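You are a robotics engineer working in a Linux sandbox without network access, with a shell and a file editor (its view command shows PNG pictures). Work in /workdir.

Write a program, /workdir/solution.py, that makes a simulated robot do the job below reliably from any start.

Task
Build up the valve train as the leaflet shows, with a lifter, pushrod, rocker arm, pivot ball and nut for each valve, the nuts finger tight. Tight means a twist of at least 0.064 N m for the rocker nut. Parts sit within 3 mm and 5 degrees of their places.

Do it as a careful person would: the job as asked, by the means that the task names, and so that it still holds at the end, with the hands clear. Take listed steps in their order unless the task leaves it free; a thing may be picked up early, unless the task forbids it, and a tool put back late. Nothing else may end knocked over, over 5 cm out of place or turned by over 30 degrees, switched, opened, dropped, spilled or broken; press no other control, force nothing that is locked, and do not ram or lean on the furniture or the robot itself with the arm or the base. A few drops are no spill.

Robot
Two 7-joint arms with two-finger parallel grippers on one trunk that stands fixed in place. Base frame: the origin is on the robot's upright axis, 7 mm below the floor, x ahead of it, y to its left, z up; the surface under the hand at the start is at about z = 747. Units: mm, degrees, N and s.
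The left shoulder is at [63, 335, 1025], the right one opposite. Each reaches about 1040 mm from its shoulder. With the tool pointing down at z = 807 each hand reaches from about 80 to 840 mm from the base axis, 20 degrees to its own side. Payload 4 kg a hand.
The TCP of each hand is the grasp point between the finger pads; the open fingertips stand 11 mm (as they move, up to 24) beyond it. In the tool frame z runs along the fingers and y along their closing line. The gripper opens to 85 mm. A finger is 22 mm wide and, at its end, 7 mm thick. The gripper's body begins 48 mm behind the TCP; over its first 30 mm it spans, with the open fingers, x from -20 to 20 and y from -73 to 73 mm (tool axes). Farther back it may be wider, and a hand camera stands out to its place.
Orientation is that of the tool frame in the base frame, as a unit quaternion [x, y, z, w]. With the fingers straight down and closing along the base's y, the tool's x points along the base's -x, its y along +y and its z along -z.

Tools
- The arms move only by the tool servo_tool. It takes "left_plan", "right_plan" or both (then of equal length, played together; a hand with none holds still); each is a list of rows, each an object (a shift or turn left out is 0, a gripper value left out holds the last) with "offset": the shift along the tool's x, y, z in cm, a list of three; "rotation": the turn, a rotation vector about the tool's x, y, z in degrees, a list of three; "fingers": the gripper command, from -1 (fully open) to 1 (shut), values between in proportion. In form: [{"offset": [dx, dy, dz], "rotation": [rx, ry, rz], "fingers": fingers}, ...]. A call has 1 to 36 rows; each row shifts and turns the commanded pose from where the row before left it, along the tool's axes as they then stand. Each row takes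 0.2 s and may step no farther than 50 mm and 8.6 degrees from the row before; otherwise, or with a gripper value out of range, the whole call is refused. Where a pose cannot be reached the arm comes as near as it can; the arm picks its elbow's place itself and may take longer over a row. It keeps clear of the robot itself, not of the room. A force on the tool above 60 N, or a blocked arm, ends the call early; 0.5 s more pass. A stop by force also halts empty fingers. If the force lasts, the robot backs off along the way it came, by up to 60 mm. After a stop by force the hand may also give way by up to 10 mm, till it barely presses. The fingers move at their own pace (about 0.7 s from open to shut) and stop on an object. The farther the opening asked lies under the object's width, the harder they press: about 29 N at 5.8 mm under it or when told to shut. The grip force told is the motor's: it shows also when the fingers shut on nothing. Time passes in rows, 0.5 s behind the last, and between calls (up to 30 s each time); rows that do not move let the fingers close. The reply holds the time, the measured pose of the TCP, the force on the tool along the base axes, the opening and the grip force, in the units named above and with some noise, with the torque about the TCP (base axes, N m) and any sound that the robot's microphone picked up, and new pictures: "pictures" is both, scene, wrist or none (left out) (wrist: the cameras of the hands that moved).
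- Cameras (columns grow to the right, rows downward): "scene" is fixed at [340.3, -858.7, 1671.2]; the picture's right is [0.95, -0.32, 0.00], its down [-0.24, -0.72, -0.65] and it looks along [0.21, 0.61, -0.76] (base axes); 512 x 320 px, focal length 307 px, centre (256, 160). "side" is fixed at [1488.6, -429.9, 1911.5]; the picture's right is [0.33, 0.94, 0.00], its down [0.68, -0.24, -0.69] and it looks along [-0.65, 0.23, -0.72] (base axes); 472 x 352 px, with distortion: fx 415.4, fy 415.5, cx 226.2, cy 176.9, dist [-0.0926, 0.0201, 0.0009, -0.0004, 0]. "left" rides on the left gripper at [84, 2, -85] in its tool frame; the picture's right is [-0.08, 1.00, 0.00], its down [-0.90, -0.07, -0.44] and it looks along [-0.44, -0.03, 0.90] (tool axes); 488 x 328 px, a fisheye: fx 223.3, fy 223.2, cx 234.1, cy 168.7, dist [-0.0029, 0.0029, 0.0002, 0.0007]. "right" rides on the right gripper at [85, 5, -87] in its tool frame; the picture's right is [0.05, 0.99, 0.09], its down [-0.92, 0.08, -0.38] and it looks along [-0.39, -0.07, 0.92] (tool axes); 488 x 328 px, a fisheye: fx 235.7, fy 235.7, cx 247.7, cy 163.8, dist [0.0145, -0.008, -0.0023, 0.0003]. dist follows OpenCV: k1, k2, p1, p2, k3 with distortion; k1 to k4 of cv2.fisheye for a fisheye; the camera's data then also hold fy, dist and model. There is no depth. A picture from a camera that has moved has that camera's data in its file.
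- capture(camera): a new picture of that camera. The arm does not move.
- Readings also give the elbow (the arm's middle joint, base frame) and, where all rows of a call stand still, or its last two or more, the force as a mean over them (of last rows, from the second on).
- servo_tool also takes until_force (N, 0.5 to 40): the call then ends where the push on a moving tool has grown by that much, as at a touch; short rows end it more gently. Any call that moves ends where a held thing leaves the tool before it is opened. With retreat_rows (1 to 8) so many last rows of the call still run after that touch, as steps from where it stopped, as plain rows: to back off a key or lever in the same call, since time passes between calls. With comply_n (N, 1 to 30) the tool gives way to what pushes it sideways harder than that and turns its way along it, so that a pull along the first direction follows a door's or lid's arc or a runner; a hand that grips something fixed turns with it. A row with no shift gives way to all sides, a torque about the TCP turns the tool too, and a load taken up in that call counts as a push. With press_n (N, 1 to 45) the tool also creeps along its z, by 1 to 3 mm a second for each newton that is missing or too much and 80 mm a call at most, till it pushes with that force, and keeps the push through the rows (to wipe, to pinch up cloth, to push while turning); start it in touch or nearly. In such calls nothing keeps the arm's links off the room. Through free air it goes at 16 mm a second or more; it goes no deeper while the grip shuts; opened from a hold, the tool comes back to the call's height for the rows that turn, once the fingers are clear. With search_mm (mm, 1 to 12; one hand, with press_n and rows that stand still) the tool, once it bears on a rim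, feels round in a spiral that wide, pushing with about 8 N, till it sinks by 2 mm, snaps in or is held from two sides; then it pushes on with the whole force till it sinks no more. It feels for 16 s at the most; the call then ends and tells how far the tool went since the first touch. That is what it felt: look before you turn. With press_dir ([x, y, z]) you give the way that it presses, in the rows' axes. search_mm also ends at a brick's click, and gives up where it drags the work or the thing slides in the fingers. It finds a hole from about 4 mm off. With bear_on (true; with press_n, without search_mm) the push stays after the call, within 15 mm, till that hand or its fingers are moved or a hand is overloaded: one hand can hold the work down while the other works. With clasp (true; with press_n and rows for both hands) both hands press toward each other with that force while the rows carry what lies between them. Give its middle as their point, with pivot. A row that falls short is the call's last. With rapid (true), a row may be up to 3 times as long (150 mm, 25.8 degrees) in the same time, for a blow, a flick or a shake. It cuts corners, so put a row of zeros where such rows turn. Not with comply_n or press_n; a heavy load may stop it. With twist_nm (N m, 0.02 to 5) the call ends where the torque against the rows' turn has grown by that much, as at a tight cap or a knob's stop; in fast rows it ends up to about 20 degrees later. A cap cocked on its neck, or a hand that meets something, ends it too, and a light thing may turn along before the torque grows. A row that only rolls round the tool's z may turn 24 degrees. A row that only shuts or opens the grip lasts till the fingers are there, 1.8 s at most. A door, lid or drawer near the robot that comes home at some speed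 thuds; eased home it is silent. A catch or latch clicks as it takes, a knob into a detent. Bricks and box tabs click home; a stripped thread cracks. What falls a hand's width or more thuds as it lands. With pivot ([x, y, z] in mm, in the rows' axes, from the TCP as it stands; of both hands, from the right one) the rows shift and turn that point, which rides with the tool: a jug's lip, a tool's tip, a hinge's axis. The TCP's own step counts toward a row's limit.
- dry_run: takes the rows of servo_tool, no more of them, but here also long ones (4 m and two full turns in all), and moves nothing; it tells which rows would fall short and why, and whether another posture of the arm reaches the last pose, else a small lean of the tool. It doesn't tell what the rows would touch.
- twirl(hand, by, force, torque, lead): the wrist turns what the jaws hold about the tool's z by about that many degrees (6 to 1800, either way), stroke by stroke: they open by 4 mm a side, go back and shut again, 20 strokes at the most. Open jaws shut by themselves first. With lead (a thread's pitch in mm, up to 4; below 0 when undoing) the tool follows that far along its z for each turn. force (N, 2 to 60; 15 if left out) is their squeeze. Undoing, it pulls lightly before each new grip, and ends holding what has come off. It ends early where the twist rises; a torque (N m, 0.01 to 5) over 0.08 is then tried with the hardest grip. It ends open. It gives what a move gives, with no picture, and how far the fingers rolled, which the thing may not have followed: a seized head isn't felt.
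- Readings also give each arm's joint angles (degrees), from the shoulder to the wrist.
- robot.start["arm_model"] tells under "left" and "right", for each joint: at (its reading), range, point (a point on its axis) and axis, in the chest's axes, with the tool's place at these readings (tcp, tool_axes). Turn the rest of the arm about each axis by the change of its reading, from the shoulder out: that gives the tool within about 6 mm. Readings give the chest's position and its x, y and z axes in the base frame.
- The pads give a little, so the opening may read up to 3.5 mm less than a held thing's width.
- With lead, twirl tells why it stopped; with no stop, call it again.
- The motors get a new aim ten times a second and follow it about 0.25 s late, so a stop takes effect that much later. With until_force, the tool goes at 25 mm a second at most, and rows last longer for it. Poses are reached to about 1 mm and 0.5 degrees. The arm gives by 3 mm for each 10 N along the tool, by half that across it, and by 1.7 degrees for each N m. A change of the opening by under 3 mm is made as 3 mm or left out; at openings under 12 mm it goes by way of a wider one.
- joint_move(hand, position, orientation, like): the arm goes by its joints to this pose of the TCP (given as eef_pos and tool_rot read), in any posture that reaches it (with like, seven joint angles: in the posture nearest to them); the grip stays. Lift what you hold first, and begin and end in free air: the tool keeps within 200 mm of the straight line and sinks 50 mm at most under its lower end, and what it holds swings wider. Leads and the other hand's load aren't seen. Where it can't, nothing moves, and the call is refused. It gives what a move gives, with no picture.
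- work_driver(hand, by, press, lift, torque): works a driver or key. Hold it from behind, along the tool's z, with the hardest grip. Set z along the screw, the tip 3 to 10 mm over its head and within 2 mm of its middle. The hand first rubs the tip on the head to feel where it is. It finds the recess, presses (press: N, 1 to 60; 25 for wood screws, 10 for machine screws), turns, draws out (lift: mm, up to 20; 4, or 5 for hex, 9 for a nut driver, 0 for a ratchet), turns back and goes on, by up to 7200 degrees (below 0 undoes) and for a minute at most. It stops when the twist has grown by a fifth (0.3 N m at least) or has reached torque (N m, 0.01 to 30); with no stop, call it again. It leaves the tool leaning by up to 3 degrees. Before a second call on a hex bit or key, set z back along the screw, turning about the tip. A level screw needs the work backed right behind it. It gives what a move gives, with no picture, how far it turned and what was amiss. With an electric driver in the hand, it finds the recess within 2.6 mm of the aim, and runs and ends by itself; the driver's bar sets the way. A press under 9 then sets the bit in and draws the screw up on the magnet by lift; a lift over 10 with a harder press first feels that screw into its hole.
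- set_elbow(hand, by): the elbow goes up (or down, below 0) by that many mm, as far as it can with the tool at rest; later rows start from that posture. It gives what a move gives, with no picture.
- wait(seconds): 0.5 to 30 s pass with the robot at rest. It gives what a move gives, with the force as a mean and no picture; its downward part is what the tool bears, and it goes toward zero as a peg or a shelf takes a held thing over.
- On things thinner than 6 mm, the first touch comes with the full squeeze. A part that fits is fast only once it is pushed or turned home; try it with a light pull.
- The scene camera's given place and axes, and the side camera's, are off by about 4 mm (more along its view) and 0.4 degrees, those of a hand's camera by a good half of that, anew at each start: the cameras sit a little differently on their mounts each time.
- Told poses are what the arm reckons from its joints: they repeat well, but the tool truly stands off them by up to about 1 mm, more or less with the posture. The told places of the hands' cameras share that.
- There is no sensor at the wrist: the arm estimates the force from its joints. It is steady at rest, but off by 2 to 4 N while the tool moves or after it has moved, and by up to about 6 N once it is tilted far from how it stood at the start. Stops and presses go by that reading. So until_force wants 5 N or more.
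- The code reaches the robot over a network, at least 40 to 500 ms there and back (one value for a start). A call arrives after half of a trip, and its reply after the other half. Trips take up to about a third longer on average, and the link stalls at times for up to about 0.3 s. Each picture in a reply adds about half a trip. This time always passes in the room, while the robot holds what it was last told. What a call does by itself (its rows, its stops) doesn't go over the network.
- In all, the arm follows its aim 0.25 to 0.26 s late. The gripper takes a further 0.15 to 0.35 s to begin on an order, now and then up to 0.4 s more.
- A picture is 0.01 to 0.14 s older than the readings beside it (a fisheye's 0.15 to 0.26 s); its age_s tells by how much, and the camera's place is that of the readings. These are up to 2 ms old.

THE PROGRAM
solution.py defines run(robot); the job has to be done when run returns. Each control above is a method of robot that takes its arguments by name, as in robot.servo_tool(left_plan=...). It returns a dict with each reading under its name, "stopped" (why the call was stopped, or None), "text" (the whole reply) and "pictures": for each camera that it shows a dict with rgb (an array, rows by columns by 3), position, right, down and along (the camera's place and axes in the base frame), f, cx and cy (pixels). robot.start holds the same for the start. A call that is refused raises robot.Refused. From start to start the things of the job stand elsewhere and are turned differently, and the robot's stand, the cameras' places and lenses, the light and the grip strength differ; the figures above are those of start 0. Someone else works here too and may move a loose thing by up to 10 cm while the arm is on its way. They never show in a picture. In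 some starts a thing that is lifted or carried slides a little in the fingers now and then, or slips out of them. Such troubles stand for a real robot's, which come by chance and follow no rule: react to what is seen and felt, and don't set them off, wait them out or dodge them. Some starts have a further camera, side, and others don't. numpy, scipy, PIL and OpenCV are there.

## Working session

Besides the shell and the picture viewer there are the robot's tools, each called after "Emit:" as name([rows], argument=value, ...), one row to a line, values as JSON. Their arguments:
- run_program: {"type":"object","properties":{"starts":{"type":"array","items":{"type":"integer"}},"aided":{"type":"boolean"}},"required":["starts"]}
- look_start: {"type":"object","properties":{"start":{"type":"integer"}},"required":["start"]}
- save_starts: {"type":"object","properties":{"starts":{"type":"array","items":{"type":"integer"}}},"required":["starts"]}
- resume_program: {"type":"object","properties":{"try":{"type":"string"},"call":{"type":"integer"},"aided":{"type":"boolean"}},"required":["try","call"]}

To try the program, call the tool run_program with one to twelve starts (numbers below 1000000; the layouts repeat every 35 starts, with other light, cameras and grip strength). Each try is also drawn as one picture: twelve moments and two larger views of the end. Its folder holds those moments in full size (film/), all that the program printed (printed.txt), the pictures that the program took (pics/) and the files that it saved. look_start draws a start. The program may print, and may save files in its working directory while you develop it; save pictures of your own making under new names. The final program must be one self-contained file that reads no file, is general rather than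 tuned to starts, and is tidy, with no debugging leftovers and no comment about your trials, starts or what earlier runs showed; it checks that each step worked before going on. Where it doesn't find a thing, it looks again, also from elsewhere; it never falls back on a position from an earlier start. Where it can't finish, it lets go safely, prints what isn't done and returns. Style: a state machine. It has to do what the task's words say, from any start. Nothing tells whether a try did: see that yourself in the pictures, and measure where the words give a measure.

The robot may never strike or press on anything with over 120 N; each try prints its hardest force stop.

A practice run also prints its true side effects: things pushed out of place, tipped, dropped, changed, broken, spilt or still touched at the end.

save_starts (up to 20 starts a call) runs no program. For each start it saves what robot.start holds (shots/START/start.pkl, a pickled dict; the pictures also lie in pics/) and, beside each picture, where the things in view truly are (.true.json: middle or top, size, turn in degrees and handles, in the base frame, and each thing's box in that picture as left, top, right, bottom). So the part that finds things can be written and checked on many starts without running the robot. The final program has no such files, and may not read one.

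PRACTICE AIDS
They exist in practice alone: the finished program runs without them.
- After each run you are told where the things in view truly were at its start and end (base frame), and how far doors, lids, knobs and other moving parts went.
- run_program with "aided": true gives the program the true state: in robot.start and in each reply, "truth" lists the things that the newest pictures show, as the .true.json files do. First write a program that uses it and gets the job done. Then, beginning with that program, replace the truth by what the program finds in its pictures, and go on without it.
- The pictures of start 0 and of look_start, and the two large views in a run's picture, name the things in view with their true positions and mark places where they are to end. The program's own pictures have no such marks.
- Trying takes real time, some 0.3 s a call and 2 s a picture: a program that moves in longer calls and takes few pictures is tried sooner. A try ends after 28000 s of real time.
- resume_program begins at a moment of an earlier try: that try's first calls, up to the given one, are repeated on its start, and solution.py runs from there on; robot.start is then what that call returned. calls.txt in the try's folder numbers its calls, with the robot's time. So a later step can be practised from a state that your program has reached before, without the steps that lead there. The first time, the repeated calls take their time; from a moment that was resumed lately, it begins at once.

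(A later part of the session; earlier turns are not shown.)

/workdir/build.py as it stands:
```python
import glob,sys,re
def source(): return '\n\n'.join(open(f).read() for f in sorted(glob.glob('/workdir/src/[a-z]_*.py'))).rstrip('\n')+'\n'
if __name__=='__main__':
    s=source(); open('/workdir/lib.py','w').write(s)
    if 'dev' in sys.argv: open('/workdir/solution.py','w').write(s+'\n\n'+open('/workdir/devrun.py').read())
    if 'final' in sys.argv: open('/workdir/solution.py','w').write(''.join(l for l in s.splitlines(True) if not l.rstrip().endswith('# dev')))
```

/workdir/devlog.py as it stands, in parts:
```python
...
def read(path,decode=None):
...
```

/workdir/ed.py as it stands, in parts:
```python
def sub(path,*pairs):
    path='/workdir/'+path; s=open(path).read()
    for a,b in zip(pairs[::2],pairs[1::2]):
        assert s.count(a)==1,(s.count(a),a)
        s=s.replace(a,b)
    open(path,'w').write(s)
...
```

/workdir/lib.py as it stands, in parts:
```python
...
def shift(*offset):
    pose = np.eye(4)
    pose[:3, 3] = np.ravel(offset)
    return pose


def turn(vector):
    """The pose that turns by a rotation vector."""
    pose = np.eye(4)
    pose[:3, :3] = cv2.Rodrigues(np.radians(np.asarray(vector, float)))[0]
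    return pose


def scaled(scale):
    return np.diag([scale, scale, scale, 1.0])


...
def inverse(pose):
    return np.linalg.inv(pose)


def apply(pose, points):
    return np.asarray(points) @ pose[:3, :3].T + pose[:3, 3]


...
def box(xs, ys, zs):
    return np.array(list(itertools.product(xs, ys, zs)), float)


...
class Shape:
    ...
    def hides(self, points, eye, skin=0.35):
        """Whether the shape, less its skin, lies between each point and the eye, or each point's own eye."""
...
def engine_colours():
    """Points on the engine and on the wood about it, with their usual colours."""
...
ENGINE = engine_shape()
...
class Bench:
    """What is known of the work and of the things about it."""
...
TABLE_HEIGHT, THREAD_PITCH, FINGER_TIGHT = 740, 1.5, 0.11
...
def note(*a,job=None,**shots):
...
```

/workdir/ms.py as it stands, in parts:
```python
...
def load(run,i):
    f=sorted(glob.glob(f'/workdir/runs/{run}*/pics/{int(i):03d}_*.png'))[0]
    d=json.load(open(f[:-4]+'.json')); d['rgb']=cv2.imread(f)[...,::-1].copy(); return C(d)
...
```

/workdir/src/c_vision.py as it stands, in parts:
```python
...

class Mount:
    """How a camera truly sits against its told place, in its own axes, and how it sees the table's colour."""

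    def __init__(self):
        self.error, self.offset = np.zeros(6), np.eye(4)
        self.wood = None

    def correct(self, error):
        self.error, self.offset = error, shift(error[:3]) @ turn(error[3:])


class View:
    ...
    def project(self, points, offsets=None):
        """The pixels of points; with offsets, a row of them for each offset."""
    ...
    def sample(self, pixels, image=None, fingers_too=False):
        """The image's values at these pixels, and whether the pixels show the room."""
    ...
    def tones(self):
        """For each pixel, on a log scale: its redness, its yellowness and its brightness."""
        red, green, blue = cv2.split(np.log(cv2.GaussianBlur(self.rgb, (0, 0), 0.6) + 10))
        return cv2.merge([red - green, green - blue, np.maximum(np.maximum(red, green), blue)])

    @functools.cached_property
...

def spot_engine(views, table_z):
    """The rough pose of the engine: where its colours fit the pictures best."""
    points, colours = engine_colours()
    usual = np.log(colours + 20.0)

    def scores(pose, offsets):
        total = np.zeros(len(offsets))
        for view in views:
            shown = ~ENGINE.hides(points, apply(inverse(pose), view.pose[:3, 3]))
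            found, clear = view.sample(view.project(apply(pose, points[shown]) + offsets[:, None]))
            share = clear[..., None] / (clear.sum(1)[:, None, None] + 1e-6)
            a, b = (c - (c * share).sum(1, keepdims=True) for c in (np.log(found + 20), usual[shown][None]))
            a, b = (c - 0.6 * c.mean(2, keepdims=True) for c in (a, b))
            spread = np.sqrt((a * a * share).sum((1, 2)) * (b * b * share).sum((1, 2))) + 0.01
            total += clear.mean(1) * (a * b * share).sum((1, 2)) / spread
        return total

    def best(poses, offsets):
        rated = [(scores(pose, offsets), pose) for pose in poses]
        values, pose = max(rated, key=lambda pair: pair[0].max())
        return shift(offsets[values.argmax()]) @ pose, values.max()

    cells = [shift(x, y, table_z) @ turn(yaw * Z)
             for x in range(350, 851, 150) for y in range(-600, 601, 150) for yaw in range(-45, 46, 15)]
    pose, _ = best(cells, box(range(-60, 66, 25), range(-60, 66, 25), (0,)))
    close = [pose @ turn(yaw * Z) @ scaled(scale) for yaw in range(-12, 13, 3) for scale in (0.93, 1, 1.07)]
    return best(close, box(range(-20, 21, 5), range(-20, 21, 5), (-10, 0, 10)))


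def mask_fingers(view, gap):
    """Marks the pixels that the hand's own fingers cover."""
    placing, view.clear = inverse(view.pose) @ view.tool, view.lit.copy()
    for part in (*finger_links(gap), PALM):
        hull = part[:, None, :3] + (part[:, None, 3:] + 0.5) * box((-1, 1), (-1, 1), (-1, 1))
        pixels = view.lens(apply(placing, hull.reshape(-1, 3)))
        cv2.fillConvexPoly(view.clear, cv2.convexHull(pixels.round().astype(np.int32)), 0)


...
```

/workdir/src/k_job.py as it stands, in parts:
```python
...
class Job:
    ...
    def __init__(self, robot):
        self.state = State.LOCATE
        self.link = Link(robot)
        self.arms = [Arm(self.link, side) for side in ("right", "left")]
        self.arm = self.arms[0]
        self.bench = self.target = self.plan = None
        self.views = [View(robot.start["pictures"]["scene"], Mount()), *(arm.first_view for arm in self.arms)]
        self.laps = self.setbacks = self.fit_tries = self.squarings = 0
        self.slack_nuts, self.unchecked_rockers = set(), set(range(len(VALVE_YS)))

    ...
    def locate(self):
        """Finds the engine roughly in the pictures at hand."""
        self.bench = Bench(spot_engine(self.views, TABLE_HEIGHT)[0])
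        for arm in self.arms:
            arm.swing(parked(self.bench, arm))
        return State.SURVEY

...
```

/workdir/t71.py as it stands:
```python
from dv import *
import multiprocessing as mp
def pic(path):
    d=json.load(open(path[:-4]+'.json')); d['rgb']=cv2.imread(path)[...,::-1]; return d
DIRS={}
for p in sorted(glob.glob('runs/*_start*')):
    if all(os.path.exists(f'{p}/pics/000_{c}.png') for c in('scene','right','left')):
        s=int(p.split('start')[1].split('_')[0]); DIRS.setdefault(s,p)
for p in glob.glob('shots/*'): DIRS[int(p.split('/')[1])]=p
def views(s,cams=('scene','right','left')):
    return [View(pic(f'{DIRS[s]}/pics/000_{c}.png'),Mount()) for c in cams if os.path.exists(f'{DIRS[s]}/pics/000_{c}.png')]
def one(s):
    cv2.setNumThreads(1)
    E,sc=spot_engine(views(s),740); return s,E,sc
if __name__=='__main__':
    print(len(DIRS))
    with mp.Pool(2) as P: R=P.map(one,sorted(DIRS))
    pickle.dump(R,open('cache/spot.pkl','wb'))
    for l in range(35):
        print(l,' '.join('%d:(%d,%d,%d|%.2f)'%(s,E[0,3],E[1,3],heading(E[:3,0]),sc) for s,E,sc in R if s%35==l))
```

```bash
cd /workdir && cat ed.py && python - <<'E'
from ed import sub
import re
s=open('src/c_vision.py').read()
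a=s.index('def spot_engine'); b=s.index('def mask_fingers')
new='''def spot_engine(views, table_z, misses):
    """The rough pose of the engine: where its colours fit the pictures best, less so where it was missed before."""
    points, colours = engine_colours()
    usual = tones_of(colours)

    def best_shifted(pose, offsets):
        scores = np.zeros(len(offsets))
        for view in views:
            shown = ~ENGINE.hides(points, apply(inverse(pose), view.eye))
            found, clear = view.sample(view.project(apply(pose, points[shown]), offsets), view.tones)
            share = clear[..., None] / (clear.sum(1)[:, None, None] + 1e-6)
            a, b = (c - (c * share).sum(1, keepdims=True) for c in (found, usual[shown][None]))
            spread = np.sqrt((a * a * share).sum(1) * (b * b * share).sum(1)) + 0.01
            scores += clear.mean(1) * ((a * b * share).sum(1) / spread @ (0.6, 0.1, 0.3))
        for miss in misses:
            scores[np.linalg.norm((pose - miss)[:3, 3] + offsets, axis=1) < 100] *= 0.7
        return scores.max(), shift(offsets[scores.argmax()]) @ pose

    def ranked(poses, offsets):
        rated = sorted((best_shifted(pose, offsets) for pose in poses), key=lambda pair: -pair[0])
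        note("spot", [(round(score, 2), pose[:2, 3]) for score, pose in rated[:1]])  # dev
        spot_engine.rated = rated  # dev
        return [pose for _, pose in rated]

    cells = [shift(x, y, table_z) @ turn(yaw * Z)
             for x in range(350, 851, 150) for y in range(-600, 601, 150) for yaw in range(-40, 41, 10)]
    close = [pose @ turn(yaw * Z) @ scaled(scale)
             for pose in ranked(cells, box(range(-60, 66, 25), range(-60, 66, 25), (0,)))[:10]
             for yaw in range(-9, 10, 3) for scale in (0.93, 1, 1.07)]
    return ranked(close, box(range(-20, 21, 5), range(-20, 21, 5), (-10, 0, 10)))[0]


'''
s=s[:a]+new+s[b:]
s=s.replace('''        """For each pixel, on a log scale: its redness, its yellowness and its brightness."""
        red, green, blue = cv2.split(np.log(cv2.GaussianBlur(self.rgb, (0, 0), 0.6) + 10))
        return cv2.merge([red - green, green - blue, np.maximum(np.maximum(red, green), blue)])
''','''        return tones_of(cv2.GaussianBlur(self.rgb, (0, 0), 0.6))
''')
s=s.replace('''class Mount:
''','''def tones_of(colours):
    """For each colour, on a log scale: its redness, its yellowness and its brightness."""
    red, green, blue = np.moveaxis(np.log(colours + 10), -1, 0)
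    return np.stack([red - green, green - blue, np.maximum(np.maximum(red, green), blue)], -1)


class Mount:
''')
open('src/c_vision.py','w').write(s)
sub('src/k_job.py','''        self.bench = Bench(spot_engine(self.views, TABLE_HEIGHT)[0])
''','''        self.bench = Bench(spot_engine(self.views, TABLE_HEIGHT, self.sightings))
        self.sightings.append(self.bench.engine)
''')
sub('src/k_job.py','''        self.laps = self.setbacks = self.fit_tries''','''        self.sightings = []
        self.laps = self.setbacks = self.fit_tries''')
E
sed -i 's/E,sc=spot_engine(\(.*\),740)/E=spot_engine(\1,740,[])/' dv.py
cat > t76.py <<'E'
from t71 import *
lib.note=lambda *a,**k:None
R={s:E for s,E,_ in pickle.load(open('cache/spot.pkl','rb'))}
def one(s):
    cv2.setNumThreads(1); t=time.time(); V=views(s)
    E=spot_engine(V,740,[]); r=spot_engine.rated
    far=[sc for sc,p in r if np.linalg.norm((p-E)[:3,3])>60]
    pts,cols=engine_colours(); w=pts[(cols==(190,140,70)).all(1)]; T=[]
    for v in V:
        f,c=v.sample(v.project(apply(E,w)),v.tones); c&=~ENGINE.hides(w,apply(inverse(E),v.eye)); T.append(np.median(f[c],axis=0) if c.sum()>5 else np.full(3,np.nan))
    return s,E,r[0][0],max(far,default=0),np.linalg.norm((E-R[s%35])[:2,3]),time.time()-t,np.array(T)
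if __name__=='__main__':
    f='cache/spot4.pkl'; O=pickle.load(open(f,'rb')) if os.path.exists(f) else []
    with mp.Pool(2) as P: O+=P.map(one,sorted(set(DIRS)-{o[0] for o in O}))
    pickle.dump(O,open(f,'wb'))
    print(len(O),'lowest',[(o[0],round(o[2],2),round(o[3],2)) for o in sorted(O,key=lambda o:o[2]-o[3])[:6]])
    print('dist',[(o[0],round(o[4])) for o in sorted(O,key=lambda o:-o[4])[:6]],'time',max(o[5] for o in O))
E
time OMP_NUM_THREADS=1 python t76.py | sed 's/np.float64//g'
```

```text
def sub(path,*pairs):
    path='/workdir/'+path; s=open(path).read()
    for a,b in zip(pairs[::2],pairs[1::2]):
        assert s.count(a)==1,(s.count(a),a)
        s=s.replace(a,b)
    open(path,'w').write(s)
def between(path,a,b,new):
    path='/workdir/'+path; s=open(path).read(); i=s.index(a); j=len(s) if b is None else s.index(b,i+1)
    open(path,'w').write(s[:i]+new+s[j:])
Still running in the background as job /tmp/bash_jobs.1000/d2f48b2bd151 (pid 21508).
```

Emit:
save_starts(starts=[2000,2001,2002,2003,2004,2005,2006,2007,2008,2009,2010,2011,2012,2013,2014,2015,2016,2017,2018,2019])

```text
start 2000: the simulator could not run this start; take another
start 2001: the simulator could not run this start; take another
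start 2002: the simulator could not run this start; take another
start 2003: the simulator could not run this start; take another
start 2004: the simulator could not run this start; take another
start 2005: the simulator could not run this start; take another
start 2006: the simulator could not run this start; take another
start 2007: the simulator could not run this start; take another
start 2008: the simulator could not run this start; take another
start 2009: the simulator could not run this start; take another
start 2010: the simulator could not run this start; take another
start 2011: the simulator could not run this start; take another
start 2012: the simulator could not run this start; take another
start 2013: the simulator could not run this start; take another
start 2014: the simulator could not run this start; take another
start 2015: the simulator could not run this start; take another
start 2016: the simulator could not run this start; take another
start 2017: the simulator could not run this start; take another
start 2018: the simulator could not run this start; take another
start 2019: the simulator could not run this start; take another
```

```bash
cd /workdir; df -h /workdir /tmp | cat; free -m; for i in $(seq 110); do [ -f /tmp/bash_jobs.1000/d2f48b2bd151/rc ] && break; sleep 5; done; cat /tmp/bash_jobs.1000/d2f48b2bd151/std*; ls shots | wc -l
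```

```text
Filesystem      Size  Used Avail Use% Mounted on
/dev/vda        252G   25G   57G  31% /
/dev/vda        252G   25G   57G  31% /
               total        used        free      shared  buff/cache   available
Mem:            3984         426        3266          13         571        3557
Swap:              0           0           0

real	9m46.332s
user	18m36.331s
sys	0m6.553s
def sub(path,*pairs):
    path='/workdir/'+path; s=open(path).read()
    for a,b in zip(pairs[::2],pairs[1::2]):
        assert s.count(a)==1,(s.count(a),a)
        s=s.replace(a,b)
    open(path,'w').write(s)
def between(path,a,b,new):
    path='/workdir/'+path; s=open(path).read(); i=s.index(a); j=len(s) if b is None else s.index(b,i+1)
    open(path,'w').write(s[:i]+new+s[j:])
155 lowest [(133, (1.93), (1.22)), (42, (2.09), (1.3)), (106, (1.78), (0.97)), (143, (2.05), (1.22)), (11, (2.07), (1.24)), (151, (2.07), (1.22))]
dist [(63, 18), (132, 15), (146, 14), (17, 11), (41, 11), (44, 11)] time 8.201750755310059
36
```

Emit:
save_starts(starts=[500,501,502])

```text
shots/500: start.pkl, pics/000_scene.true.json, pics/000_right.true.json, pics/000_left.true.json, pics/000_side.true.json
shots/501: start.pkl, pics/000_scene.true.json, pics/000_right.true.json, pics/000_left.true.json, pics/000_side.true.json
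shots/502: start.pkl, pics/000_scene.true.json, pics/000_right.true.json, pics/000_left.true.json, pics/000_side.true.json
```

```bash
cd /workdir; ls shots | tr '\n' ' '; cat > t77.py <<'E'
import pickle,numpy as np
np.set_printoptions(precision=2,suppress=True,linewidth=190)
O=pickle.load(open('cache/spot4.pkl','rb'))
T=np.array([np.nanmean(o[6][1:],axis=0) for o in O]); ids=np.array([o[0] for o in O])
for k,n in enumerate(['red','yellow','bright']):
    o=np.argsort(T[:,k]); print(n,np.percentile(T[:,k],[5,50,95]),'low',[(int(ids[i]),round(float(T[i,k]),2)) for i in o[:6]],'high',[(int(ids[i]),round(float(T[i,k]),2)) for i in o[::-1][:6]])
E
python t77.py
```

```text
0 1 10 11 12 13 14 15 16 17 18 19 2 20 21 22 23 24 25 26 27 28 29 3 30 31 32 33 34 35 4 5 500 501 502 6 7 8 9 red [0.12 0.25 0.38] low [(30, 0.01), (113, 0.08), (21, 0.08), (141, 0.1), (114, 0.1), (12, 0.1)] high [(65, 0.52), (55, 0.44), (107, 0.43), (35, 0.41), (91, 0.4), (48, 0.39)]
yellow [0.27 0.54 0.99] low [(50, 0.23), (67, 0.24), (38, 0.25), (90, 0.25), (104, 0.25), (86, 0.25)] high [(143, 1.49), (46, 1.22), (24, 1.11), (34, 1.05), (17, 1.04), (139, 1.0)]
bright [4.85 5.08 5.31] low [(82, 4.72), (93, 4.75), (114, 4.77), (6, 4.8), (36, 4.8), (101, 4.83)] high [(154, 5.37), (107, 5.36), (45, 5.35), (48, 5.35), (108, 5.34), (120, 5.33)]
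```

Emit:
save_starts(starts=[503,504,505,506,507,508,509,510,511,512,513,514,515,516,517,518,519,520,521,522])

```text
shots/503: start.pkl, pics/000_scene.true.json, pics/000_right.true.json, pics/000_left.true.json, pics/000_side.true.json
shots/504: start.pkl, pics/000_scene.true.json, pics/000_right.true.json, pics/000_left.true.json, pics/000_side.true.json
shots/505: start.pkl, pics/000_scene.true.json, pics/000_right.true.json, pics/000_left.true.json, pics/000_side.true.json
shots/506: start.pkl, pics/000_scene.true.json, pics/000_right.true.json, pics/000_left.true.json, pics/000_side.true.json
shots/507: start.pkl, pics/000_scene.true.json, pics/000_right.true.json, pics/000_left.true.json, pics/000_side.true.json
shots/508: start.pkl, pics/000_scene.true.json, pics/000_right.true.json, pics/000_left.true.json, pics/000_side.true.json
shots/509: start.pkl, pics/000_scene.true.json, pics/000_right.true.json, pics/000_left.true.json, pics/000_side.true.json
shots/510: start.pkl, pics/000_scene.true.json, pics/000_right.true.json, pics/000_left.true.json, pics/000_side.true.json
shots/511: start.pkl, pics/000_scene.true.json, pics/000_right.true.json, pics/000_left.true.json, pics/000_side.true.json
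shots/512: start.pkl, pics/000_scene.true.json, pics/000_right.true.json, pics/000_left.true.json, pics/000_side.true.json
shots/513: start.pkl, pics/000_scene.true.json, pics/000_right.true.json, pics/000_left.true.json, pics/000_side.true.json
shots/514: start.pkl, pics/000_scene.true.json, pics/000_right.true.json, pics/000_left.true.json, pics/000_side.true.json
shots/515: start.pkl, pics/000_scene.true.json, pics/000_right.true.json, pics/000_left.true.json, pics/000_side.true.json
shots/516: start.pkl, pics/000_scene.true.json, pics/000_right.true.json, pics/000_left.true.json, pics/000_side.true.json
shots/517: start.pkl, pics/000_scene.true.json, pics/000_right.true.json, pics/000_left.true.json, pics/000_side.true.json
shots/518: start.pkl, pics/000_scene.true.json, pics/000_right.true.json, pics/000_left.true.json, pics/000_side.true.json
shots/519: start.pkl, pics/000_scene.true.json, pics/000_right.true.json, pics/000_left.true.json, pics/000_side.true.json
shots/520: start.pkl, pics/000_scene.true.json, pics/000_right.true.json, pics/000_left.true.json, pics/000_side.true.json
shots/521: start.pkl, pics/000_scene.true.json, pics/000_right.true.json, pics/000_left.true.json, pics/000_side.true.json
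shots/522: start.pkl, pics/000_scene.true.json, pics/000_right.true.json, pics/000_left.true.json, pics/000_side.true.json
```

```bash
cd /workdir; cat runs/050_start152/printed.txt; cat runs/050_start154/printed.txt; ls runs/050_start152 runs/050_start152/film
```

```text
PICK: the rocker arm is no longer where it was
FIT: the right hand fell short: stopped in row 4 (right hand): the held thing left the tool; the commanded pose is now the measured one
FIT: the right hand fell short: stopped in row 7 (right hand): the held thing left the tool; the commanded pose is now the measured one
Not done: 1 x pivot ball not put on
Not done: 4 x nut not put on
Not done: 4 x rocker arm not seen square under a tight nut
FIT: the left hand fell short: stopped (left hand): the held thing left the tool; the commanded pose is now the measured one
FIT: the right hand fell short: stopped in row 4 (right hand): the held thing left the tool; the commanded pose is now the measured one
PICK: the pivot ball is no longer where it was
SET_DOWN: the left hand fell short: stopped in row 2 (left hand): the held thing left the tool; the commanded pose is now the measured one
Done: every part is in its place, and every nut is down and finger tight
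runs/050_start152:
calls.txt
film
film.png
pics
printed.txt
solution.py

runs/050_start152/film:
00_0s.png
01_63s.png
02_183s.png
03_287s.png
04_458s.png
05_710s.png
06_1083s.png
07_1337s.png
08_1648s.png
09_2031s.png
10_2783s.png
11_3195s.png
```

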